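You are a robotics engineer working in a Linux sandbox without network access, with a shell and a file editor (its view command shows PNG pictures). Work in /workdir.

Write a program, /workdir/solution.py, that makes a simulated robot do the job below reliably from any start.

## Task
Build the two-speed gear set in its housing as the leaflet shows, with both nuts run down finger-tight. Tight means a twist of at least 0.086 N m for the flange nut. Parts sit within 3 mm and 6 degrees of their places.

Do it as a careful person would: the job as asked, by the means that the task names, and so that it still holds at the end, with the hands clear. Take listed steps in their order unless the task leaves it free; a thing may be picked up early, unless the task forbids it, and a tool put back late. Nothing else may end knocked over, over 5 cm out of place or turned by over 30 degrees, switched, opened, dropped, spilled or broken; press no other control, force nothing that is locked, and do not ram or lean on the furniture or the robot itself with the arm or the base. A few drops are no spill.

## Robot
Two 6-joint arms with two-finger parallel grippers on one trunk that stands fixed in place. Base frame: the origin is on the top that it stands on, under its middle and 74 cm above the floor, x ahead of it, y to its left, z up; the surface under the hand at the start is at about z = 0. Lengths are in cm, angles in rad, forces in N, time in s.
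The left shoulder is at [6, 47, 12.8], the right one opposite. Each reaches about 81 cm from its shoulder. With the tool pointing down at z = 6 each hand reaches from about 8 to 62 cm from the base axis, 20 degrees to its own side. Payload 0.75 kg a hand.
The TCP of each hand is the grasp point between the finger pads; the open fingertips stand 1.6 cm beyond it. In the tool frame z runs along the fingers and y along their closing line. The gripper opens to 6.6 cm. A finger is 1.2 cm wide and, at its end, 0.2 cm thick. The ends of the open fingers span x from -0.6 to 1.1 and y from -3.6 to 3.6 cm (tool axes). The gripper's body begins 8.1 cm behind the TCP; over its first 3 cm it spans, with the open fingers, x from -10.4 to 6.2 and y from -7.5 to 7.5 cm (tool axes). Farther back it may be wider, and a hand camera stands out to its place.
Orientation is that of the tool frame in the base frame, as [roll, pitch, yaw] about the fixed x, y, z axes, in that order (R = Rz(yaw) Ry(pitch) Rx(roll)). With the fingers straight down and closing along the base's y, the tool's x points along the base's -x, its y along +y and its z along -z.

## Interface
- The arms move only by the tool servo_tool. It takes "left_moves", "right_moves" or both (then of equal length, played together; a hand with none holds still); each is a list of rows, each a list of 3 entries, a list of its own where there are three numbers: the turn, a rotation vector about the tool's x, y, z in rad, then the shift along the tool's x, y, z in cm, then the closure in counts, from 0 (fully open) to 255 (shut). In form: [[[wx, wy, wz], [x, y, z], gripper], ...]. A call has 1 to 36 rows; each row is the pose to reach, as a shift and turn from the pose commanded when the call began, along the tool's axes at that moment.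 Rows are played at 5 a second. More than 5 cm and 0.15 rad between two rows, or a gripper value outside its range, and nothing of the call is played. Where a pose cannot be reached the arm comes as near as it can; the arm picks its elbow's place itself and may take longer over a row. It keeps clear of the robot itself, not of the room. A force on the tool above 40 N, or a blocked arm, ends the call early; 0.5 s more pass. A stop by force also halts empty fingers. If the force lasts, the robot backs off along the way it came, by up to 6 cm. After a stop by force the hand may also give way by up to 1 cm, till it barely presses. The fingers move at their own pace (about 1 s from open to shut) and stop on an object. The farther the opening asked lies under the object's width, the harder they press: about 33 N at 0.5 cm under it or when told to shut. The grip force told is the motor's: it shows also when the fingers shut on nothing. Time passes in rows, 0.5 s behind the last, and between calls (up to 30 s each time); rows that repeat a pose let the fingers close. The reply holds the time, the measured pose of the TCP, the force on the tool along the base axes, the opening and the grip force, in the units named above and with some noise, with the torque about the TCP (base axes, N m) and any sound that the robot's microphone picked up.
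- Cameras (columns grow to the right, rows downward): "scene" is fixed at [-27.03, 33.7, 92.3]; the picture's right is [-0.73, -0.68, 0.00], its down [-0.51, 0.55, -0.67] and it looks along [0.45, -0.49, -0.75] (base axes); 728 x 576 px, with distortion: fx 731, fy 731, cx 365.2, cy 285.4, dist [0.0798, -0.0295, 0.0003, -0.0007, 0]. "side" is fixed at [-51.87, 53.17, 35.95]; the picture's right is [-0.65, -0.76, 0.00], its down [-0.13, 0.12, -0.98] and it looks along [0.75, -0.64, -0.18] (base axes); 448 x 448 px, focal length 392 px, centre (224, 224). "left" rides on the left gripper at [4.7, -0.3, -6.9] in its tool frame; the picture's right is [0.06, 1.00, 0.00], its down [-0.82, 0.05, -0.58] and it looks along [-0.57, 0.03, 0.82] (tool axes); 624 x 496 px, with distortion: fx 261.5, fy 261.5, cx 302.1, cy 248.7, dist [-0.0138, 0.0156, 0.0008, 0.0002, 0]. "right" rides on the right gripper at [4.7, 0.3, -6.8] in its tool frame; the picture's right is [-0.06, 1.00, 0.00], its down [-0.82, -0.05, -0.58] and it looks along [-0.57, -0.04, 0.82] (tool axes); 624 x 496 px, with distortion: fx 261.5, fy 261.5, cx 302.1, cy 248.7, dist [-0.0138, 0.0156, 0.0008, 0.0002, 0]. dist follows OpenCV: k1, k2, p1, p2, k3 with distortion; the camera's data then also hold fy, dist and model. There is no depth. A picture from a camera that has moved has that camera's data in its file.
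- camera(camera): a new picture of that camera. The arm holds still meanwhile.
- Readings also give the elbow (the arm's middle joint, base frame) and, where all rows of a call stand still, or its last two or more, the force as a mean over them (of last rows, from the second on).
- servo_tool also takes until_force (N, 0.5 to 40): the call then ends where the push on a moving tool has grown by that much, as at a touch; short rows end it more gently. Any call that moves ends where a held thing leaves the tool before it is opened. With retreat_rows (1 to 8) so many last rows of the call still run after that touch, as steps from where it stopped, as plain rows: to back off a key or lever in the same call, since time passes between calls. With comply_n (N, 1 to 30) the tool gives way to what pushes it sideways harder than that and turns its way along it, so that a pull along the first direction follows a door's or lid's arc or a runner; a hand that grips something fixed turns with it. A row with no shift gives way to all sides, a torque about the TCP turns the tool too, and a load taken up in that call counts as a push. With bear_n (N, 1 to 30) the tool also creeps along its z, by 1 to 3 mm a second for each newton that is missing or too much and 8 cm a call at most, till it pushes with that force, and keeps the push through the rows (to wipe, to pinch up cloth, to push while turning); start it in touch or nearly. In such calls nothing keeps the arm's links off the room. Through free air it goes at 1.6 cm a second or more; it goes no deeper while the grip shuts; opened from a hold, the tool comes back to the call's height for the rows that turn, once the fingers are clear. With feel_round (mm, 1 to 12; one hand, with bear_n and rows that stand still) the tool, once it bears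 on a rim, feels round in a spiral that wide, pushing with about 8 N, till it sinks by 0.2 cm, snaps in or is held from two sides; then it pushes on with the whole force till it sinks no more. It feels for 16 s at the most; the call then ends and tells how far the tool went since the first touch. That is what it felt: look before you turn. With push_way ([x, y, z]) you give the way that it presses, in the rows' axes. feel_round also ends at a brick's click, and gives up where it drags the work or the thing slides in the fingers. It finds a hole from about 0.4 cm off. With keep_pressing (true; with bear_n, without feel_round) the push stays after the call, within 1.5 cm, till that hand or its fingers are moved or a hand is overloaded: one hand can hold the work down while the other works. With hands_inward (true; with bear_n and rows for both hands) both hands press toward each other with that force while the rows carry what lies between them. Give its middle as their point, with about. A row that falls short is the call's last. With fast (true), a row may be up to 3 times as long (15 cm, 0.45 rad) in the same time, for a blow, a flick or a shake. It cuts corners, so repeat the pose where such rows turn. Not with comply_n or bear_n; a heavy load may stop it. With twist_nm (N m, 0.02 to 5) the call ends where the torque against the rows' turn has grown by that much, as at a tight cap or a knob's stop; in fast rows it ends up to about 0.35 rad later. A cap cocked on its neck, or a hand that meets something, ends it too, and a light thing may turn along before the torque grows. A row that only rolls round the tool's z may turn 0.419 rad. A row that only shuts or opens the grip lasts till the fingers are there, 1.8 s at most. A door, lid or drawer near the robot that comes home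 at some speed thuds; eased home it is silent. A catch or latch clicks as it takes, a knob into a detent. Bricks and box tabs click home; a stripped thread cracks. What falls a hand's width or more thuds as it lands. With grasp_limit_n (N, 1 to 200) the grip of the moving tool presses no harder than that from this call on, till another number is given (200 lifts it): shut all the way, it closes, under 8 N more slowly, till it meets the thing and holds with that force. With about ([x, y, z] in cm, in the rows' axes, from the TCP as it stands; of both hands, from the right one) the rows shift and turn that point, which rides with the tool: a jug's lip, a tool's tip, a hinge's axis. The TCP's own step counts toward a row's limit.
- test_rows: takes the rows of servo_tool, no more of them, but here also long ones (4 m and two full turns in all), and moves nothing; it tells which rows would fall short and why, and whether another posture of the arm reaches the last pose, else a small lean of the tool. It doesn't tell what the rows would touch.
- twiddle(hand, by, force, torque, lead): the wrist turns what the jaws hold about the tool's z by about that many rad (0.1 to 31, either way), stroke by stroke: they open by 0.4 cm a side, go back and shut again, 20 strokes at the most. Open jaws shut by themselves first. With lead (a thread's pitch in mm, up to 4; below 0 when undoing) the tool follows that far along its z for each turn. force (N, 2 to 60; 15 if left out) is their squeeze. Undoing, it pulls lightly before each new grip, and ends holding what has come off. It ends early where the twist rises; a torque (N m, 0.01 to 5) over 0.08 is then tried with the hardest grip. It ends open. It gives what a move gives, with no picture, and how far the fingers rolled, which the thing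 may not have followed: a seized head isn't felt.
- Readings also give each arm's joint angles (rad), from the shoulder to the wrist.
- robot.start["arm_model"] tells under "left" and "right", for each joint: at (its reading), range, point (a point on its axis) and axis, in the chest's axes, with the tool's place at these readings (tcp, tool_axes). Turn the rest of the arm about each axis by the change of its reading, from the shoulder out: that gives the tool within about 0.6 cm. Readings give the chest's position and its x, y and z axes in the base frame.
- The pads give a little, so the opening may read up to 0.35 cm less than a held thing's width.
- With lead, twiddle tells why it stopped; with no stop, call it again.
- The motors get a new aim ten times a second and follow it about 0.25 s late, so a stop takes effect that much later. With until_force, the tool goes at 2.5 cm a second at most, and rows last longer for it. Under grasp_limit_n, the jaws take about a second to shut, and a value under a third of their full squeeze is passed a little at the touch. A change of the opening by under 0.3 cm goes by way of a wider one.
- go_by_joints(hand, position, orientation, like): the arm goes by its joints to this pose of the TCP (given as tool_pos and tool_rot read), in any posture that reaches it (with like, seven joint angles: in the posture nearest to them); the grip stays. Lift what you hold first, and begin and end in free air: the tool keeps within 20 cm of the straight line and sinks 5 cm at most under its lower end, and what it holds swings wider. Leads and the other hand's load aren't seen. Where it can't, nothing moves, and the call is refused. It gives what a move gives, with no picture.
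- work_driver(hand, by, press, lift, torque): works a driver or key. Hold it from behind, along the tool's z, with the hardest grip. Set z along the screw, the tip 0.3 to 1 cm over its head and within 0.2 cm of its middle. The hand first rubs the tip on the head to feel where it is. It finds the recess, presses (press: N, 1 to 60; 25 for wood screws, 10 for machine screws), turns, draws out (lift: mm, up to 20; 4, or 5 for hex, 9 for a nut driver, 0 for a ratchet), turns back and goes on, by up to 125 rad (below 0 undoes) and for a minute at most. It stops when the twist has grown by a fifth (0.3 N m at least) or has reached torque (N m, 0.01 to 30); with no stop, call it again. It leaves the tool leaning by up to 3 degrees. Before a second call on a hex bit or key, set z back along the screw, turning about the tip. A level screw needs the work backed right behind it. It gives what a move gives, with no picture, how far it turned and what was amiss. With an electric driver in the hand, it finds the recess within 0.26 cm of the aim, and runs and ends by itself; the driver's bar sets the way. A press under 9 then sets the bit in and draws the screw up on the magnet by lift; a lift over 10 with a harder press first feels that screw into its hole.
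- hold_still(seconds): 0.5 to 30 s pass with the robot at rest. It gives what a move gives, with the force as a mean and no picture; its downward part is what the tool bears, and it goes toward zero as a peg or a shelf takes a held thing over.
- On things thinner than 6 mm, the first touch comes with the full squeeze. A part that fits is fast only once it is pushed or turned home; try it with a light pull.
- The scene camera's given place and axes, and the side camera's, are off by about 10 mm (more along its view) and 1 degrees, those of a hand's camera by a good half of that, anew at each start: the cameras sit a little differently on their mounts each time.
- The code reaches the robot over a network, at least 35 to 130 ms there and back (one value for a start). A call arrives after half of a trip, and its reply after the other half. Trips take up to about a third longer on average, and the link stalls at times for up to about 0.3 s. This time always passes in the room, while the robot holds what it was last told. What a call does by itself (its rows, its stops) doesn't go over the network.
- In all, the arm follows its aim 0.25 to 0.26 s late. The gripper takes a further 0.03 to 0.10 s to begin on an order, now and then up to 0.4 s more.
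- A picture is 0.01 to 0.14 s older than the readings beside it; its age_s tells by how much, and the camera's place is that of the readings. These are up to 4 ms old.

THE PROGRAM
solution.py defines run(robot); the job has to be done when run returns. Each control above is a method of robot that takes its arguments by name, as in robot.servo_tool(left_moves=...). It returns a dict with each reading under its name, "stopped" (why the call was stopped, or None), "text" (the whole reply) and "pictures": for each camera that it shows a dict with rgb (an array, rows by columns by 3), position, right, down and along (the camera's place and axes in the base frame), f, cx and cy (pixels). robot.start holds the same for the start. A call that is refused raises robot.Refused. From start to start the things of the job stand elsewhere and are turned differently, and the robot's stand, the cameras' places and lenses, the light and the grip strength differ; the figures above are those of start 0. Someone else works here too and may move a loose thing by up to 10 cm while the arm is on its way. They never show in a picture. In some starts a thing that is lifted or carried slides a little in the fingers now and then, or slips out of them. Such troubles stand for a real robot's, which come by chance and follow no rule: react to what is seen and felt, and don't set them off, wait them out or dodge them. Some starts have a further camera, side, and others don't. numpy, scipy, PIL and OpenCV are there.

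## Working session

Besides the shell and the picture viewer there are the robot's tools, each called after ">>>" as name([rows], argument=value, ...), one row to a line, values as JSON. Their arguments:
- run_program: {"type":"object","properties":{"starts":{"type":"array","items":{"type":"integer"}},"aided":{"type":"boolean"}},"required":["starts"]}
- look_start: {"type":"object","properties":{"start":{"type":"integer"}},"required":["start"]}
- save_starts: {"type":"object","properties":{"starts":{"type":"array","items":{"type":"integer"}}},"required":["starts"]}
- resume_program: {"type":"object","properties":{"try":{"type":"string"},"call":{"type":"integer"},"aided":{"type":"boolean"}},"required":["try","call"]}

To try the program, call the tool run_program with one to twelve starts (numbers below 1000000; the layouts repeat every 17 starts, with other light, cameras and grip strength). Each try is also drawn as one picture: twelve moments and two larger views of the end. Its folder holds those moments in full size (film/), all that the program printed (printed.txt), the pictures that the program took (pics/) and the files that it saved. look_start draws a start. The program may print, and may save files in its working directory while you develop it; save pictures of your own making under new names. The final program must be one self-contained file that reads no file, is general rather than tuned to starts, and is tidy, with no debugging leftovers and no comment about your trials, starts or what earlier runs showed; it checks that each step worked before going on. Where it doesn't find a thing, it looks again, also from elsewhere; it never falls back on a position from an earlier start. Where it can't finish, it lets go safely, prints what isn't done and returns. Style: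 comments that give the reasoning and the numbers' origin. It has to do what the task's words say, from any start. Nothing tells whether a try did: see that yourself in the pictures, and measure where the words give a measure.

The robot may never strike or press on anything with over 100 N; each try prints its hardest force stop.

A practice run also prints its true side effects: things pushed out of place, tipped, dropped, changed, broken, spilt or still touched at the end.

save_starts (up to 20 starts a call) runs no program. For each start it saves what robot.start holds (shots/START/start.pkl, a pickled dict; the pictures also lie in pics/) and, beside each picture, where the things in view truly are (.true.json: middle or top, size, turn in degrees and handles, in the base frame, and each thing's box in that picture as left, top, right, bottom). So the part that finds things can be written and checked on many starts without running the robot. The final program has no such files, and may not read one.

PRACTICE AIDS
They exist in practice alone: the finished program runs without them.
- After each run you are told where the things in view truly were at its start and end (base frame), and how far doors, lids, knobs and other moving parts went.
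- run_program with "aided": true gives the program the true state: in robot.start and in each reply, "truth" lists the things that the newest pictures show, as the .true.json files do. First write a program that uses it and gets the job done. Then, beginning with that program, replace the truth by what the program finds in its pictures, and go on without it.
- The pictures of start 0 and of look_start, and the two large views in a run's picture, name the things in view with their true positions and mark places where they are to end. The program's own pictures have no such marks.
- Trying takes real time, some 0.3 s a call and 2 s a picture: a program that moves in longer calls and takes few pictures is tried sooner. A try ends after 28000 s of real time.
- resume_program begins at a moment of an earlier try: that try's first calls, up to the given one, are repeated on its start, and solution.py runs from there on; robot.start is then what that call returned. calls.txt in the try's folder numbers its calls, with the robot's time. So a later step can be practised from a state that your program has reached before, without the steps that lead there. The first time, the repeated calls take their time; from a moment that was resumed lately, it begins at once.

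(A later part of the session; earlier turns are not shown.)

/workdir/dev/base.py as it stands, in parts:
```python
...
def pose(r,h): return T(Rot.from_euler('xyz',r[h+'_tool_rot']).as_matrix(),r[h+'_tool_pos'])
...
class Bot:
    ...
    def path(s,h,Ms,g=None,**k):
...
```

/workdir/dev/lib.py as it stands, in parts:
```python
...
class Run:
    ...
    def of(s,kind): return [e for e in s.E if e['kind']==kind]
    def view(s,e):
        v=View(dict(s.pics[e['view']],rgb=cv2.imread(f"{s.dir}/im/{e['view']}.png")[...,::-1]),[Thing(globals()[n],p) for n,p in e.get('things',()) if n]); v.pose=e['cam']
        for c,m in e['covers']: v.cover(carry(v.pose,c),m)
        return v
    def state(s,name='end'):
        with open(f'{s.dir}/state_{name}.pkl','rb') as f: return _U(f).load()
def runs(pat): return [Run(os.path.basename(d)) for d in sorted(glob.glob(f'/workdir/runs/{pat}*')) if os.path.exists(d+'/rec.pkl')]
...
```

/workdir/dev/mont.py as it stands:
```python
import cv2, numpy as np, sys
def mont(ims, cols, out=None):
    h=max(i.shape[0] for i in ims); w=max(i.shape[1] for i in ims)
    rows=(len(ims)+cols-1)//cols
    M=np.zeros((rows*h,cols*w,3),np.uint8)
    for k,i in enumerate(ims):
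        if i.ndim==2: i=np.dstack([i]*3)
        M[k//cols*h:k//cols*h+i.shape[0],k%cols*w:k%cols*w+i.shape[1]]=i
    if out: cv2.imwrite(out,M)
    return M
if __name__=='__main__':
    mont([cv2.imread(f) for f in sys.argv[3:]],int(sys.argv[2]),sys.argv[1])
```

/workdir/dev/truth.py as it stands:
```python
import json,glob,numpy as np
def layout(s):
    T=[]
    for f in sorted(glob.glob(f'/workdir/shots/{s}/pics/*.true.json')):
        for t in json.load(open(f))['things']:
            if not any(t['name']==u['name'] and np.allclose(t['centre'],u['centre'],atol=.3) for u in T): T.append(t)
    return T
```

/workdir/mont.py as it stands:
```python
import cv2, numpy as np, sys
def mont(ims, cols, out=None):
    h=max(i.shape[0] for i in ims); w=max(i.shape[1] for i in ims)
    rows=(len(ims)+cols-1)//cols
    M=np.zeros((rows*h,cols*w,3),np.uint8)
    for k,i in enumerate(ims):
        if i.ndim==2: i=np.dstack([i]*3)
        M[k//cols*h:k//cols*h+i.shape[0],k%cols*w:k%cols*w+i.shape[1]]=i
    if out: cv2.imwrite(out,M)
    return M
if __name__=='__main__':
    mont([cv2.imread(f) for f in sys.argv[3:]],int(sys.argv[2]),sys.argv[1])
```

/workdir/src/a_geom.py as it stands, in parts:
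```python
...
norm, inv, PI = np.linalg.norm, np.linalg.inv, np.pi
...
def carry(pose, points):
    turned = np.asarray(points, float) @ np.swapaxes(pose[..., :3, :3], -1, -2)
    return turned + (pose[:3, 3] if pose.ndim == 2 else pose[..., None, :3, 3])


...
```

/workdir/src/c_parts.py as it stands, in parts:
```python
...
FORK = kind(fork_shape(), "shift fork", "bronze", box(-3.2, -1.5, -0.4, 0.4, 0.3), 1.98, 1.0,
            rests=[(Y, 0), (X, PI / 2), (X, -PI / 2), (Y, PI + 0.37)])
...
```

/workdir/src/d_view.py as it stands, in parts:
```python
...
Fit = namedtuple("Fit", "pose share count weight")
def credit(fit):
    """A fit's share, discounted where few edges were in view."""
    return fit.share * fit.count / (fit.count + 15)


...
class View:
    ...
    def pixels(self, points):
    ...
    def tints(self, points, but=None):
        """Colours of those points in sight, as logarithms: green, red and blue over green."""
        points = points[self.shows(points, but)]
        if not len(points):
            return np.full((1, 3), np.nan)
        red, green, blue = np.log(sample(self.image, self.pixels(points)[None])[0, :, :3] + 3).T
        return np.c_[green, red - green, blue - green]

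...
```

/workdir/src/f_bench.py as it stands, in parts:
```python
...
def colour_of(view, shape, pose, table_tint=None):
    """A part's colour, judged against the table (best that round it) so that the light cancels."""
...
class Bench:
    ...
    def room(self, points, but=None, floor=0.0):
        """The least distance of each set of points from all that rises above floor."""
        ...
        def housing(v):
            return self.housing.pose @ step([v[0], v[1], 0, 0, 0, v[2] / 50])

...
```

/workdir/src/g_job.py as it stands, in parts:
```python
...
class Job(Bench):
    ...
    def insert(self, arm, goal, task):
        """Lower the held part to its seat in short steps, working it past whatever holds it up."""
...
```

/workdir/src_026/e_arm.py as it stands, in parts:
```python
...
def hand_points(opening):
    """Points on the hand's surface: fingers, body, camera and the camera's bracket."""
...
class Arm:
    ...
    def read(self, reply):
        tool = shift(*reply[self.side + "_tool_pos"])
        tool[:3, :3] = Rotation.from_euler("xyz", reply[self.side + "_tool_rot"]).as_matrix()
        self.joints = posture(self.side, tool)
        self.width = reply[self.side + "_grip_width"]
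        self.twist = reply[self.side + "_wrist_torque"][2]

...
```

```bash
cd /workdir && W=210 ./lg 029_start4 | awk -F'[][ ]' '$2>=270 && $2<=330'
```

```text
[270 550s] sight 0.862 253 [0.0 -0.1 -0.4 1.2 0.1 -0.1]
[270 550s] seated 0.803 183 [-0.8 -0.4 0.1 15.1 -19.5 -12.8] ERR [1.5 -0.6 0.1] tilt1 yaw-0
[270 550s] TRUTH ['shift fork [29.3, 1.3] z[5.5, 8.0] tilt1 yaw-135.0']
[270 550s] STATE 9
[270 550s] LAY shift rail 4.507 [35.4 20.6] 0.78
[270 550s] fly right [28.0 -43.2 18.0] room 1.615 z 11.412 2
[271 554s] fly left [41.1 24.6 10.8] room 2.809 z 18.011 2
[273 557s] examine [(0.79, 66, ([ 0.01, 0.04, -0. , -0. , -0.01, 0. ]))]
[275 559s] examine [(0.88, 66, ([ 0.01, -0.03, -0. , 0. , -0. , -0. ]))]
[275 559s] grasp off [0.3 0.0 0.8 0.6 3.1 0.5]
[276 560s] gripped 0.62 [-0.2 -0.2 -0.3 -3.2 1.2 4.1]
[277 562s] fly left [28.6 22.0 2.9] room 2.664 z 12.913 2
[280 569s] fly left [38.1 18.3 14.9] room 1.845 z 6.941 2
[282 573s] strays [] ['shift rail [32.1, 21.6] z[-0.2, 1.0] tilt90 yaw80.0']
[282 573s] fly left [36.6 20.8 14.6] room 4.184 z 14.972 2
[284 582s] strays [(0.67, 73, ([35.44, 21.11, 0.31]), 1.56), (0.63, 82, ([28.78, 22.19, 0.44]), 1.58), (0.58, 73, ([36.31, 20.94, 0.29]), 1.57)] ['shift rail [32.1, 21.6] z[-0.2, 1.0] tilt90 yaw80.0']
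[284 582s] fly left [33.1 20.7 9.3] room 2.385 z 14.729 2
[286 592s] checked 0.586 0.598 0.443 [35.6 21.0 0.4] 1.565 ERR [1.5 0.3 0.4] tilt90 yaw0
[286 592s] STEP shift rail left 4.631 pitch 0.78 place -149.601
[286 592s] fly left [29.5 22.1 6.7] room 2.156 z 9.338 2
[288 617s] examine [(0.62, 82, ([ 0.19, -0.02, -0.44, -0. , 0.03, 0. ]))]
[290 621s] examine [(0.83, 82, ([-0.16, 0.03, -0.27, 0. , 0.01, 0. ]))]
[290 621s] grasp off [-0.1 1.4 5.6 -2.5 9.3 2.7]
[291 622s] grasp off [0.3 2.1 4.7 -8.2 8.7 -5.5]
[292 623s] grasp off [0.7 2.3 4.3 -7.7 6.8 -2.1]
[294 625s] gripped 2.21 [4.2 -0.6 -0.7 1.5 -6.6 -2.3]
[294 625s] TROUBLE the shift rail is not in the fingers ['shift rail [32.3, 22.0] z[0.0, 0.8] tilt90 yaw79.0']
[295 626s] fly left [36.3 20.9 14.9] room 2.302 z 5.144 2
[297 631s] strays [(0.49, 57, ([29.08, 22.79, 0.35]), 1.57), (0.43, 52, ([35.8 , 21.48, 0.33]), 1.57), (0.09, 36, ([38.01, 17.96, 0.39]), 1.57)] ['shift rail [32.3, 22.1] z[-0.1, 0.9] tilt90 yaw79.0']
[297 631s] fly left [33.7 23.9 9.2] room 4.312 z 15.313 2
[299 639s] checked 0.476 0.408 0.416 [29.0 22.8 0.5] 1.56 ERR [0.1 0.4 1.1] tilt90 yaw0
[299 639s] STEP shift rail left 4.678 pitch 0.78 place -149.601
[299 639s] fly left [29.5 22.7 6.7] room 3.616 z 9.209 2
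[301 662s] examine [(0.52, 82, ([ 0.44, -0.03, -0.47, -0. , -0.01, -0. ]))]
[303 666s] examine [(0.83, 81, ([-0.3 , 0.03, -0.33, -0.01, 0.03, 0. ]))]
[303 666s] grasp off [-0.3 -0.3 5.7 -4.2 -21.9 -0.3]
[304 667s] grasp off [1.4 1.8 3.0 -7.0 2.4 -0.2]
[305 668s] grasp off [1.4 1.9 3.0 -6.0 5.3 -2.5]
[307 670s] gripped 0.68 [3.8 1.8 0.9 11.2 -7.9 0.5]
[308 674s] fly left [26.4 -1.3 16.2] room 3.201 z 15.57 2
[310 681s] sight 0.901 222 [0.7 0.2 0.3 0.5 6.2 1.8]
[310 681s] held 0.806 31 [-6.3 -1.8 0.1 -16.7 93.1 -1.1] 0.68 ERR [0.9 -1.5 -4.0] tilt1 yaw0
[310 681s] held 0.819 72 [29.7 -4.0 11.2 -60.3 -487.8 5.8] 0.68 ERR [15.9 6.5 3.2] tilt1 yaw0
[311 685s] bring 8.25 [0.9 -0.5 -2.6 4.5 3.0 3.2] 0.68
[312 685s] sight 0.918 267 [0.3 0.4 0.1 1.9 1.8 2.0]
[312 685s] held 0.74 73 [1.9 2.1 -0.1 29.3 -7.2 -0.4] 0.68 ERR [16.1 7.7 -4.9] tilt27 yaw0
[312 685s] held 0.699 73 [1.8 2.1 -0.6 31.8 -6.6 -0.4] 0.68 ERR [16.1 7.6 -5.4] tilt27 yaw0
[313 687s] bring 7.4 [1.9 -1.0 -2.2 7.1 1.4 3.0] 0.68
[314 689s] bring 6.328 [1.9 -0.9 -0.5 5.2 -0.7 0.7] 0.68
[315 691s] bring 5.429 [2.1 -0.4 -1.4 5.2 -0.8 2.0] 0.68
[316 692s] bring 4.44 [1.9 -1.2 1.4 2.2 -0.0 2.0] 0.68
[317 694s] bring 3.729 [2.0 -1.1 1.9 0.3 0.7 2.3] 0.68
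[318 695s] bring 3.1 [-0.5 -1.8 1.5 -4.6 2.3 -1.2] 0.68
[319 695s] sight 0.858 226 [0.1 0.1 0.1 2.0 2.1 1.4]
[319 695s] held 0.871 31 [-6.3 0.4 -0.8 -4.6 73.2 1.2] 0.68 ERR [13.1 5.3 -5.4] tilt27 yaw0
[319 695s] held 0.893 28 [-9.4 -0.1 -4.9 -4.7 114.4 2.1] 0.68 ERR [11.9 4.0 -9.7] tilt27 yaw0
[322 699s] sight 0.903 258 [0.3 0.1 0.2 2.5 2.4 1.4]
[322 699s] seated 0.708 24 [0.7 0.4 -3.0 -11.1 20.1 1.1] ERR [77.9 -19.2 60.9] tilt90 yaw0
[322 699s] TRUTH []
[322 699s] STATE 10
[322 699s] STEP large drive gear right 1.323 pitch 0.3 place 95.228
[322 699s] fly left [28.0 43.2 18.0] room 1.866 z 13.638 2
[323 703s] fly right [43.9 -35.4 7.7] room 4.657 z 18.142 2
[325 705s] examine [(0.83, 187, ([ 0.04, 0.19, 0.16, -0.01, -0.01, 0.34]))]
[327 708s] examine [(0.69, 183, ([ 0.01, -0.02, -0.01, 0. , 0. , -0. ]))]
[327 708s] grasp off [-0.4 0.5 0.3 1.7 -1.9 -2.9]
[328 710s] gripped 5.33 [0.8 1.3 0.1 -0.1 1.2 4.3]
[329 712s] fly right [31.2 6.8 14.0] room 1.526 z 14.264 2
```

```bash
cd /workdir && cat dev/calls.py; ls runs/029_start4 runs/029_start6 | grep -v state; ls runs/029_start4/im | sort -n | awk -F_ '$1>=285 && $1<=330' | tr '\n' ' '
```

```text
import sys; sys.path.insert(0,'/workdir/dev')
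exec(open('/workdir/dev/lib.py').read())
R=Run(sys.argv[1]); a,b=int(sys.argv[2]),int(sys.argv[3])
for e in R.of('call'):
    if a<=e['call']<=b and e['name']!='camera':
        r=e['reply']; s='right' if 'right_moves' in e['args'] or e['args'].get('hand')=='right' else 'left'
        print(e['call'],e['t'],e['name'][:5],len(e['args'].get(s+'_moves',())),'/'.join(e['stack'][-5:-2]),r[s+'_tool_pos'],'F',r[s+'_force'],'M',r[s+'_wrist_torque'],'w',r[s+'_grip_width'],r[s+'_grip_force'],(r['stopped'] or '')[:60])
runs/029_start4:
calls.txt
dbg.txt
film
film.png
im
pics
printed.txt
rec.pkl
solution.py

runs/029_start6:
calls.txt
dbg.txt
film
film.png
im
pics
printed.txt
rec.pkl
solution.py
286_left.png 288_left.png 290_left.png 297_left.png 299_left.png 301_left.png 303_left.png 310_left.png 312_left.png 319_left.png 322_left.png 325_right.png 327_right.png 
```

```bash
cd /workdir && C=3 python dev/show.py 029_start4 2 '(170,130,440,400)' 288 290 310r 310 319 322
```

```text
(no output)
```

View /workdir/v/a.png

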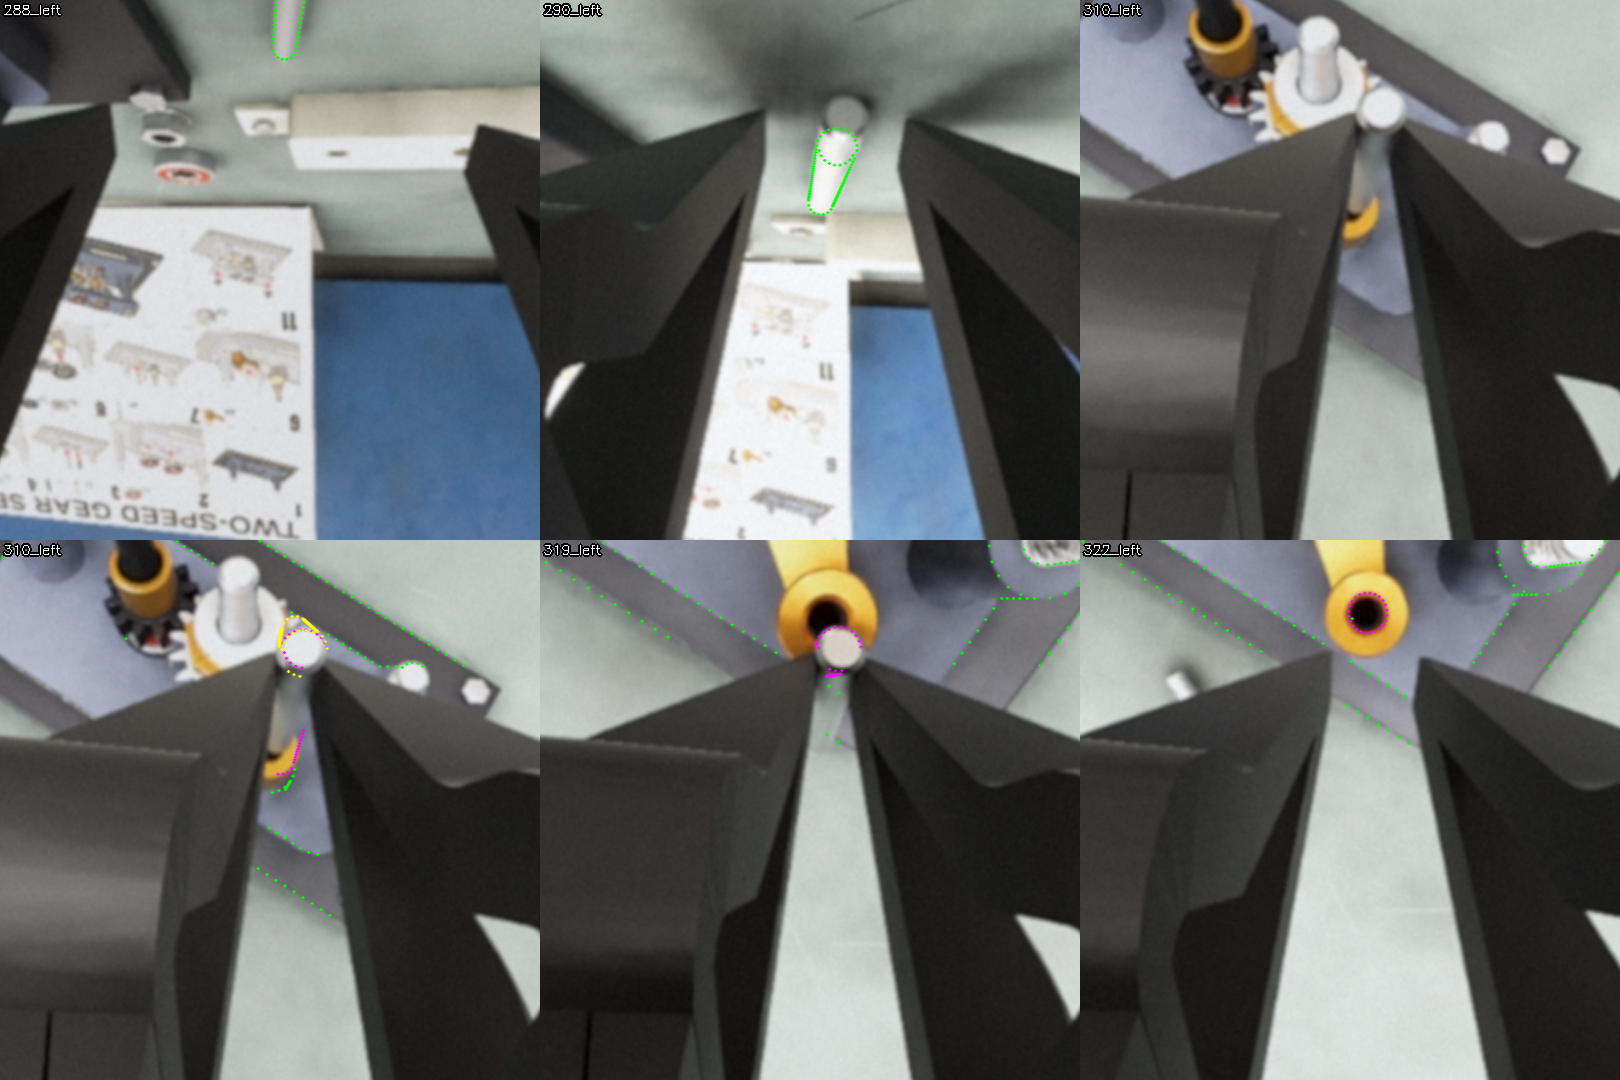

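```bash
cd /workdir && python dev/calls.py 029_start4 287 296; python dev/calls.py 029_start4 302 308;  python dev/calls.py 029_start6 245 252; W=210 ./lg 029_start6 | awk -F'[][ ]' '$2>=245 && $2<=251' | cut -c1-300;  python dev/calls.py 029_start6 804 812
```

```text
287 617.2 servo 15 travel/fly/move [29.19, 21.48, 6.87] F [3.6, -6.1, -1.7] M [0.08, -0.03, 0.07] w 6.58 0.1 
289 620.9 servo 13 fetch/pick/move [28.59, 21.36, 1.86] F [-8.6, 3.8, 18.1] M [0.43, 0.0, 0.29] w 2.52 2.8 
291 622.2 servo 2 fetch/pick/move [28.61, 21.28, 1.87] F [-17.3, 11.5, 17.9] M [0.31, 0.0, 0.4] w 2.52 2.6 
292 623.2 servo 2 fetch/pick/move [28.66, 21.25, 1.88] F [-17.0, 12.6, 20.9] M [0.5, -0.02, 0.38] w 2.52 2.7 
293 624.2 servo 2 fetch/pick/move [28.69, 21.2, 1.89] F [-16.1, 10.4, 21.1] M [0.48, 0.04, 0.35] w 2.52 2.9 
294 625.0 servo 1 do/fetch/pick [28.87, 21.37, 1.91] F [0.9, -0.2, -0.8] M [-0.07, -0.05, 0.06] w 2.21 0.1 stopped in row 1 (left hand): the force on the tool passed i
295 626.3 servo 1 do/do/empty_hands [28.97, 21.36, 2.01] F [0.0, -0.4, -2.7] M [0.01, 0.12, -0.01] w 2.37 0.2 
296 631.0 servo 20 travel/fly/move [36.35, 20.8, 15.14] F [-6.2, 4.6, -2.1] M [0.0, -0.07, 0.07] w 6.58 0.0 
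302 665.6 servo 12 fetch/pick/move [28.73, 22.07, 1.89] F [-9.3, 6.6, 20.3] M [0.38, 0.19, 0.15] w 2.42 3.0 
304 667.2 servo 3 fetch/pick/move [28.9, 21.79, 1.85] F [-12.1, 8.7, 15.5] M [0.33, 0.1, 0.19] w 2.37 0.6 
305 668.2 servo 2 fetch/pick/move [28.9, 21.78, 1.85] F [-15.7, 12.7, 20.8] M [0.34, 0.22, 0.12] w 2.39 1.2 
306 669.2 servo 2 fetch/pick/move [28.92, 21.75, 1.85] F [-14.8, 12.2, 21.4] M [0.41, 0.21, 0.26] w 2.39 1.9 
307 670.5 servo 1 do/fetch/pick [29.16, 22.02, 1.87] F [-2.5, 4.4, 4.5] M [-0.01, -0.2, 0.14] w 0.68 32.4 
308 673.5 servo 12 fetch/pick/move [29.16, 22.08, 3.79] F [-0.6, 0.4, -5.7] M [-0.02, -0.08, -0.01] w 0.68 33.1 
245 468.8 servo 8 dev_lay/pick/move [14.99, -28.35, 2.53] F [-5.5, -9.2, 26.1] M [1.73, -2.48, -0.42] w 3.58 0.0 
247 470.0 servo 2 dev_lay/pick/move [14.98, -28.38, 2.4] F [-7.1, -9.2, 29.6] M [2.27, -3.14, -0.35] w 3.58 0.1 
248 471.0 servo 2 dev_lay/pick/move [14.96, -28.4, 2.39] F [-10.2, -8.2, 31.2] M [2.86, -3.51, -0.44] w 3.58 0.1 
249 472.0 servo 2 dev_lay/pick/move [14.96, -28.4, 2.39] F [-13.9, -14.0, 33.8] M [2.96, -3.83, -0.17] w 3.58 0.1 
250 472.8 servo 1 do/dev_lay/pick [14.96, -28.39, 2.39] F [0.1, -0.8, -0.7] M [0.06, 0.0, -0.04] w 3.28 0.0 stopped in row 1 (right hand): the force on the tool passed 
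251 474.1 servo 1 do/do/empty_hands [14.97, -28.37, 2.45] F [-0.7, -1.1, -4.4] M [0.11, -0.11, 0.05] w 3.58 0.1 
252 476.9 servo 11 travel/fly/move [14.14, -28.83, 15.85] F [2.2, 4.2, 1.7] M [-0.09, 0.09, -0.09] w 6.58 0.0 
[246 469s] examine [(0.84, 152, ([ 0.08, -0.03, 0.09, 0.01, 0.01, -0. ]))]
[246 469s] grasp off [-4.9 -1.5 5.7 -3.6 -1.5 1.5]
[247 470s] grasp off [-4.3 -1.6 4.2 0.2 5.9 9.2]
[248 471s] grasp off [-4.4 -1.5 3.9 0.5 5.9 9.8]
[250 473s] gripped 3.28 [1.6 0.2 -5.8 -5.9 -7.2 -6.7]
[250 473s] DEVTROUBLE the shift fork is not in the fingers
[251 474s] fly right [13.3 -28.7 15.7] room 1.681 z 5.22 2
804 1863.8 servo 4 fetch/put_down/move [31.36, -32.58, 3.34] F [-0.6, -0.6, -4.6] M [0.12, -0.05, 0.06] w 3.32 0.2 
805 1877.8 servo 5 travel/fly/move [32.21, -32.73, 6.61] F [-0.1, 1.2, -3.5] M [-0.04, -0.13, -0.04] w 6.6 0.1 
807 1881.2 servo 17 fetch/pick/move [32.18, -32.97, 4.53] F [1.8, 0.9, 3.4] M [-0.29, -0.5, -0.27] w 3.3 0.0 stopped in row 13 (right hand): the force on the tool passed
809 1882.9 servo 4 fetch/pick/move [32.51, -33.29, 5.07] F [4.5, -0.2, 2.4] M [-0.31, -0.51, -0.14] w 3.3 0.1 stopped in row 4 (right hand): the force on the tool passed 
810 1884.1 servo 4 fetch/pick/move [32.74, -33.64, 5.59] F [4.0, 0.9, 3.2] M [-0.33, -0.72, -0.13] w 3.3 0.0 stopped in row 4 (right hand): the force on the tool passed 
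811 1885.4 servo 4 fetch/pick/move [32.89, -33.74, 5.79] F [1.6, 0.5, 5.3] M [-0.45, -0.9, -0.14] w 3.3 0.1 stopped in row 4 (right hand): the force on the tool passed 
812 1886.2 servo 1 do/fetch/pick [32.92, -33.71, 5.92] F [2.8, -0.4, -5.3] M [0.07, -0.12, -0.04] w 0.0 25.7 
```

```bash
cd /workdir && W=250 ./lg 029_start6 | awk -F'[][ ]' '$2>=425 && $2<=462' | grep -v fly | cut -c1-260; ls runs/029_start6/im | sort -n | awk -F_ '$1>=425 && $1<=470' | tr '\n' ' '
```

```text
[429 768s] strays [(0.5, 129, ([24.81, 10.82, 1.16]), 1.38), (0.39, 124, ([24.4 , 10.19, 1.17]), 2.63), (0.35, 111, ([25.39, -4.64, 2.15]), 1.32)] ['flange nut [24.9, 10.1] z[-0.6, 2.5] tilt103 yaw147.0']
[431 778s] checked 0.353 0.298 0.635 [24.8 11.0 1.1] 1.593 ERR [-3.9 5.1 1.7] tilt103 yaw4
[433 780s] strays [(0.39, 101, ([24.65, 10.92, 1.01]), 1.49), (0.38, 125, ([24.19, 9.88, 1.01]), 1.78), (0.35, 127, ([24.85, 9.65, 1.16]), 1.77)] ['flange nut [24.9, 10.1] z[-0.6, 2.5] tilt103 yaw147.0']
[435 785s] checked 0.291 0.429 0.595 [25.2 10.7 1.1] 1.576 ERR [-0.4 2.2 1.4] tilt103 yaw19
[438 791s] strays [(0.14, 79, ([34.77, -1.35, 3.07]), 2.94), (0.14, 41, ([39.25, 5.21, 1.15]), 1.78), (0.12, 64, ([34.42, -2.04, 2.14]), 1.77)] ['flange nut [24.9, 10.1] z[-0.6, 2.5] tilt103 yaw147.0']
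[440 802s] strays [(0.24, 41, ([24.99, 1.64, 1.01]), 3.14), (0.23, 51, ([25.31, 1.6 , 1. ]), 3.14), (0.19, 78, ([25.06, 2.36, 2.22]), 3.12)] ['flange nut [24.9, 10.1] z[-0.6, 2.5] tilt103 yaw147.0']
[442 811s] strays [(0.45, 66, ([25.59, -4.45, 1.09]), 1.03), (0.25, 107, ([24.47, -3.96, 2.3 ]), 1.79), (0.19, 27, ([24.67, 1.98, 1.66]), 0.21)] ['flange nut [24.9, 10.1] z[-0.6, 2.5] tilt103 yaw147.0']
[444 822s] checked 0.018 0.557 0.329 [24.8 -3.6 1.1] 1.029 ERR [3.1 -136.9 4.6] tilt103 yaw-23
[446 825s] strays [] ['flange nut [24.9, 10.1] z[-0.6, 2.5] tilt103 yaw147.0']
[448 832s] strays [(0.18, 45, ([36.43, 2.28, 2.21]), 3.14), (0.17, 38, ([36.47, 2.27, 0.99]), 3.14), (0.16, 126, ([55.61, 15.52, 0.97]), 3.14)] ['flange nut [24.9, 10.1] z[-0.6, 2.5] tilt103 yaw147.0']
[450 842s] strays [(0.19, 100, ([-0.08, 5.32, 3.51]), 1.81), (0.18, 90, ([5.32, 3.37, 8.18]), 0.52), (0.0, 100, ([-0.73, 4.66, 2.32]), 1.81)] ['flange nut [24.9, 10.1] z[-0.6, 2.5] tilt103 yaw147.0']
[453 853s] strays [(0.14, 75, ([45.46, 59.24, 1.38]), 1.36), (0.1, 42, ([45.1 , 60.14, 1.16]), 1.78), (0.03, 127, ([15.88, 50.31, 2.21]), 1.76)] ['flange nut [24.9, 10.1] z[-0.6, 2.5] tilt103 yaw147.0']
[453 853s] RELAY 107.518 4.781 1.165 left [26.0 12.0] 0.0 0.78
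[455 863s] examine [(0.5, 101, ([ 0.24, 0.25, 0.3 , -0.3 , -0.12, -0.02]))]
[457 866s] examine [(0.67, 94, ([-0.26, -0.07, 0.49, 0.18, -0.13, 0.24]))]
[457 866s] grasp off [-1.4 2.5 -4.0 234.4 199.8 -110.9]
[458 867s] grasp off [0.5 0.3 0.0 2.4 0.6 -1.4]
[459 869s] gripped 0.4 [0.7 -0.3 0.3 4.8 2.1 -2.1]
[459 869s] TROUBLE the flange nut is not in the fingers ['flange nut [24.3, 10.4] z[-0.6, 2.5] tilt103 yaw142.0']
[462 874s] strays [(0.46, 47, ([24.26, 11.04, 1.5 ]), 1.35), (0.34, 98, ([24.28, 10.64, -0.06]), 0.0), (0.34, 99, ([24.29, 10.67, 0.02]), 0.01)] ['flange nut [24.3, 10.4] z[-0.6, 2.5] tilt103 yaw142.0']
429_left.png 431_left.png 433_left.png 435_left.png 438_left.png 440_left.png 442_left.png 444_left.png 446_left.png 448_left.png 450_left.png 453_left.png 455_left.png 457_left.png 462_left.png 464_left.png 466_left.png 468_left.png 470_left.png 
```

```bash
cd /workdir && cat > dev/crop.py <<'E'
# crop.py run x y z halfsize_cm id... : raw crops round a point
import sys; sys.path.insert(0,'/workdir/dev')
exec(open('/workdir/dev/lib.py').read())
R=Run(sys.argv[1]); P=np.array(list(map(float,sys.argv[2:5]))); h=float(sys.argv[5]); ims=[]
for a in sys.argv[6:]:
    e=[e for e in R.of('look') if e['view'].startswith(a+'_')][0]; v=R.view(e)
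    c=v.pixels(P); r=int(h*v.focal[0]/norm(v.pose[:3,3]-P))
    im=cv2.getRectSubPix(np.ascontiguousarray(v.rgb[...,::-1]),(2*r,2*r),tuple(np.clip(c,0,[623,495]))); im=cv2.resize(im,(260,260),interpolation=cv2.INTER_CUBIC)
    cv2.putText(im,a,(3,14),0,.45,(0,0,0),3); cv2.putText(im,a,(3,14),0,.45,(255,255,255),1); ims.append(im)
mont(ims,min(len(ims),int(os.environ.get('C',4))),'/workdir/v/a.png')
E
python dev/crop.py 029_start6 24.9 10.1 1 3 426 429 431 433 435 455 457 462 2>&1 | tail -1; python dev/crop.py 029_start6 24.9 10.1 1 3 429 431 433 435 455 457 462 464
```

```text
IndexError: list index out of range
```

View /workdir/v/a.png

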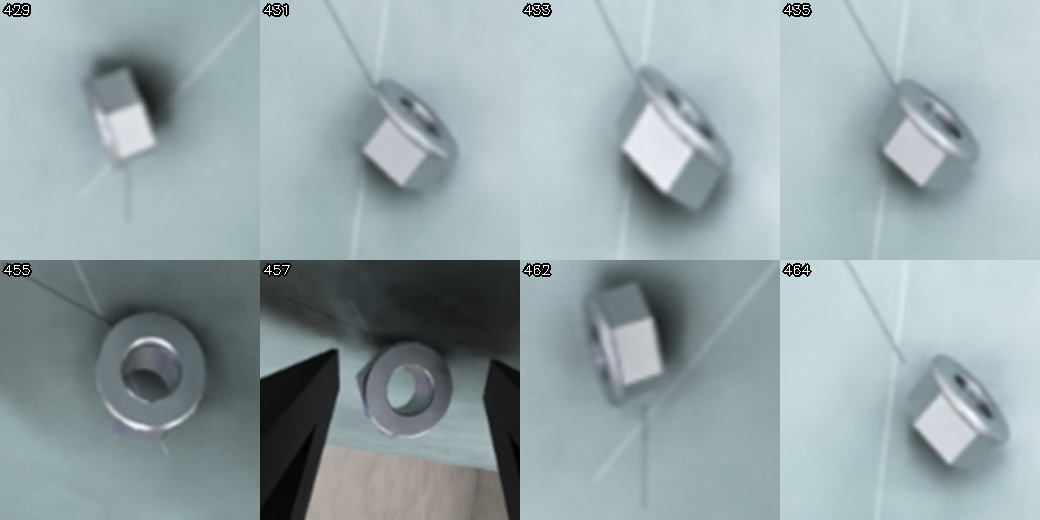

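```bash
cd /workdir && ls runs | tail -22 | tr '\n' ' '; cat > t.py <<'E'
import sys; sys.path.insert(0,'/workdir/dev')
exec(open('/workdir/dev/lib.py').read())
from collections import defaultdict
D=defaultdict(list)
for R in runs('02[4-9]'):
    try: job=R.state(sorted(int(f.split('_')[-1][:-4]) for f in glob.glob(R.dir+'/state_[0-9]*.pkl'))[0])
    except Exception as e: continue
    best={}
    for e in R.of('fit'):
        if 'release' in e['stack'] and e['shape']!='HOUSING':
            f=Fit(*e['fit'])
            if e['view'] not in best or credit(f)>credit(best[e['view']][1]): best[e['view']]=e,f
    for e,f in best.values():
        v=R.view(dict(e,covers=e['covers'][:6])); shape=globals()[e['shape']]; arm=[a for a in job.arms if a.side in e['view']][0]
        t=np.median(v.tints(carry(f.pose,shape.patch),(shape,f.pose)),0)-arm.table_tint
        D[e['shape']].append((credit(f),f.count,*t,t[0]-3*t[2],colour_of(v,shape,f.pose,arm.table_tint)==shape.colour,R.name+' '+e['view']))
for k,L in D.items():
    A=np.array([l[:6] for l in L]); print(k,len(L),'min',np.nanmin(A,0).round(2),'max',np.nanmax(A,0).round(2),'bad',[(l[-1],np.round(l[:6],2)) for l in L if not l[6] or l[0]<.55][:5])
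E
python t.py
```

```text
021_start0 021_start15 022_start15 023_start15 024_start0 024_start1 024_start2 024_start3 025_start0 025_start1 025_start2 025_start3 026_start34 026_start36 026_start39 026_start41 027_start4 027_start6 028_start4 028_start6 029_start4 029_start6 BEARING 36 min [  0.74 101.    -1.6    0.88  -0.56  -0.26] max [  0.89 140.    -0.5    1.32  -0.23   0.75] bad []
INPUT_SHAFT 9 min [  0.64 144.    -1.11   0.05  -0.02  -1.55] max [  0.82 204.    -0.74   0.14   0.15  -1.05] bad []
OUTPUT_SHAFT 9 min [ 0.67 69.    0.01  0.02 -0.03 -0.05] max [  0.8  140.     0.58   0.11   0.05   0.56] bad []
SMALL_DRIVE 8 min [ 0.58 96.   -2.1   0.05  0.09 -2.53] max [  0.69 115.    -0.73   0.09   0.19  -1.3 ] bad []
LARGE_DRIVEN 8 min [  0.73 151.    -0.15   0.07   0.03  -0.24] max [  0.81 161.     0.17   0.1    0.05   0.08] bad []
SLEEVE 7 min [ 0.75 88.   -0.81  0.47 -1.15  2.31] max [  0.84 101.    -0.38   0.57  -0.97   2.94] bad []
COLLAR 7 min [ 0.45 83.   -0.15  0.06  0.04 -0.29] max [  0.68 108.     0.26   0.09   0.05   0.14] bad [('029_start4 255_right', array([  0.45, 100.  ,   0.26,   0.07,   0.04,   0.14]))]
FORK 7 min [  0.7  132.    -0.8    0.48  -1.18   2.74] max [  0.79 183.    -0.32   0.59  -1.06   3.04] bad []
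RAIL 7 min [ 0.44 24.   -3.56  0.06 -0.02 -3.84] max [ 0.67 48.    0.39  1.09  0.09  0.3 ] bad [('029_start4 322_left', array([ 0.44, 24.  , -3.56,  1.09,  0.09, -3.84])), ('029_start6 306_left', array([ 0.48, 39.  , -0.04,  0.07,  0.05, -0.2 ]))]
LARGE_DRIVE 7 min [  0.64 155.    -1.75   0.07   0.11  -2.13] max [  0.77 181.    -0.81   0.09   0.14  -1.23] bad []
SMALL_DRIVEN 7 min [  0.66 101.    -0.01   0.06   0.01  -0.09] max [  0.8  130.     0.31   0.1    0.05   0.19] bad []
PLATE 7 min [  0.63 250.    -0.3    0.02   0.16  -0.78] max [  0.72 297.     0.02   0.03   0.19  -0.54] bad []
NUT 10 min [ 0.8  90.   -0.1   0.06  0.01 -0.14] max [ 0.86 91.    0.51  0.09  0.06  0.41] bad []
```

```bash
cd /workdir && cat > t.py <<'E'
import sys; sys.path.insert(0,'/workdir/dev')
exec(open('/workdir/dev/lib.py').read())
R=Run('029_start6'); job=R.state(8)
e=[e for e in R.of('play') if e['call']==249][0]; T=e['tool']; print(T, job.housing.pose[:3,3])
H=hand_points(3.6); P=carry(T,H); r=job.room(P[:,None],[t for t in job.loose if t.shape is FORK][0])
for i in np.argsort(r)[:4]: print(H[i],P[i],r[i])
for t in job.loose: print(t.shape.name,t.pose[:2,3],end='; ')
for n,c in ('029_start6',(112,120)),('029_start6',(140,150)),('029_start6',(286,294)),('028_start4',(0,999)),('028_start6',(0,999)):
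  R=Run(n)
  for e in R.of('play'):
    P=carry(e['tool'],H)[H[:,2]<-6]
    if c[0]<=e['call']<=c[1] and P[:,2].min()<3: 
        r=[k for k in R.of('call') if k['call']==e['call']][0]['reply']; print(n,e['call'],H[H[:,2]<-6][P[:,2].argmin()],round(P[:,2].min(),2),r[e['side']+'_force'],r[e['side']+'_wrist_torque'])
E
python t.py
```

```text
[[ -0.61   -0.514  -0.603  14.511]
 [ -0.382   0.858  -0.345 -27.648]
 [  0.695   0.02   -0.719   2.728]
 [  0.      0.      0.      1.   ]] [31.018 -9.757  0.   ]
[-10.5   2.5 -13.3] [ 27.652 -16.91    5.045] 0.6912650149547354
[-10.5     0.833  -9.3  ] [ 26.096 -19.719   2.136] 0.7495206811381965
[-10.5    -0.833  -9.3  ] [ 26.952 -21.149   2.103] 0.752638506606915
[-10.5   2.5  -9.3] [ 25.239 -18.29    2.169] 0.8378006153444835
large drive gear [ 21.187 -16.044]; small driven gear [26.757  7.432]; shaft rack [40.961 12.8  ]; shift fork [ 13.352 -28.814]; flange nut [ 45.311 -27.346]; ball bearing [46.177 21.672]; ball bearing [11.597 18.942]; flange nut [12.65  10.205]; bearing plate [ 31.385 -44.063]; shift rail [40.992  7.8  ]; 029_start6 140 [-10.5  -2.5  -9.3] 2.17 [1.2, 0.2, 3.4] [0.08, 0.11, -0.05]
029_start6 142 [-10.5  -2.5  -9.3] 2.13 [-2.2, 0.4, 0.3] [0.03, -0.15, 0.13]
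029_start6 287 [-10.5   2.5  -9.3] 2.23 [0.5, 1.9, 6.8] [0.07, -0.06, 0.05]
029_start6 289 [-10.5   2.5  -9.3] 2.2 [-7.0, 15.1, 19.1] [0.05, -0.16, 0.1]
029_start6 290 [-10.5   2.5  -9.3] 2.2 [-1.7, 11.7, 20.2] [-0.21, -0.07, -0.1]
029_start6 291 [-10.5   2.5  -9.3] 2.23 [-2.7, 11.1, 22.1] [-0.26, 0.05, 0.06]
029_start6 292 [-10.5   2.5  -9.3] 2.29 [2.0, -0.5, 3.1] [0.04, 0.11, -0.04]
028_start4 59 [-10.5   2.5  -9.3] 1.16 [0.2, 1.7, 3.9] [-0.08, -0.01, -0.03]
028_start4 61 [-10.5  -2.5  -9.3] 1.16 [0.1, -1.1, 0.1] [0.15, 0.0, 0.01]
028_start4 63 [ 6.5 -1.5 -6.3] 2.96 [1.0, 1.4, 4.0] [0.0, 0.12, 0.03]
028_start4 64 [ 6.5 -1.5 -6.3] 2.96 [0.9, -1.0, -1.9] [0.01, 0.0, -0.03]
028_start4 72 [-10.5  -2.5  -9.3] 1.33 [0.6, 0.5, 2.7] [-0.07, 0.12, 0.0]
028_start4 74 [-10.5  -2.5  -9.3] 1.31 [1.2, 0.9, -1.0] [0.02, -0.01, 0.09]
028_start4 77 [ 6.5  1.5 -6.3] 1.92 [0.0, 0.8, 5.4] [-0.13, 0.06, 0.03]
028_start4 78 [ 6.5 -1.5 -6.3] 1.76 [0.9, -1.1, -1.6] [0.05, -0.03, -0.1]
028_start4 90 [ 6.5  1.5 -6.3] 2.03 [2.1, 0.5, 2.2] [-0.04, 0.09, -0.06]
028_start4 91 [ 6.5  1.5 -6.3] 2.0 [0.3, 0.6, -4.1] [-0.08, -0.06, -0.04]
028_start4 212 [ 6.5  1.5 -6.3] 1.64 [1.8, 0.5, 3.6] [0.09, 0.02, -0.01]
028_start4 213 [ 6.5  1.5 -6.3] 1.63 [1.9, 1.1, 0.4] [0.01, 0.13, -0.04]
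028_start4 242 [-10.5   2.5  -9.3] 2.91 [1.5, -2.4, 2.2] [0.06, 0.13, 0.01]
028_start4 243 [-10.5   2.5  -9.3] 2.9 [0.6, -1.8, -1.0] [0.09, 0.08, -0.01]
028_start6 61 [ 6.5 -1.5 -6.3] 2.23 [0.4, -0.7, 3.0] [0.12, 0.08, 0.0]
028_start6 63 [ 6.5 -1.5 -6.3] 2.21 [3.1, -4.2, -0.4] [0.13, 0.1, -0.03]
028_start6 65 [-10.5  -2.5  -9.3] 2.29 [0.9, -0.5, 2.1] [0.13, 0.08, 0.0]
028_start6 66 [-10.5  -2.5  -9.3] 2.27 [1.7, -1.0, -1.7] [-0.04, 0.02, -0.03]
028_start6 87 [ 6.5  1.5 -6.3] 2.63 [-0.1, 0.5, 3.3] [-0.06, 0.09, 0.03]
028_start6 89 [ 6.5  1.5 -6.3] 2.76 [6.8, 2.0, -4.2] [-0.02, -0.11, -0.09]
028_start6 90 [ 6.5  1.5 -6.3] 2.76 [7.2, 3.4, -4.4] [-0.01, 0.04, 0.08]
028_start6 91 [ 6.5  1.5 -6.3] 2.78 [4.8, 2.9, -4.5] [-0.01, -0.03, -0.05]
028_start6 92 [ 6.5  1.5 -6.3] 2.82 [-2.5, -1.2, -0.4] [-0.01, -0.12, -0.03]
028_start6 94 [-10.5  -2.5  -9.3] 2.56 [0.1, -0.4, 0.9] [-0.14, 0.0, 0.01]
028_start6 95 [-10.5  -2.5  -9.3] 2.55 [-1.5, 0.5, -1.5] [0.03, 0.02, -0.06]
028_start6 114 [-10.5   2.5  -9.3] 1.62 [1.2, 0.0, 2.6] [-0.09, 0.11, 0.07]
028_start6 116 [-10.5   2.5  -9.3] 1.63 [-2.6, -0.8, 0.1] [0.03, -0.1, -0.07]
028_start6 119 [ 6.5  1.5 -6.3] 2.93 [-5.9, 0.2, 15.9] [0.01, -0.02, -0.01]
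028_start6 120 [ 6.5  1.5 -6.3] 2.7 [1.7, 0.1, -1.9] [-0.13, -0.02, -0.03]
028_start6 180 [-10.5  -2.5  -9.3] 2.71 [-1.1, -0.5, 1.5] [0.12, -0.01, 0.05]
028_start6 181 [-10.5  -2.5  -9.3] 2.69 [-0.3, -1.1, -1.4] [0.0, -0.09, 0.07]
```

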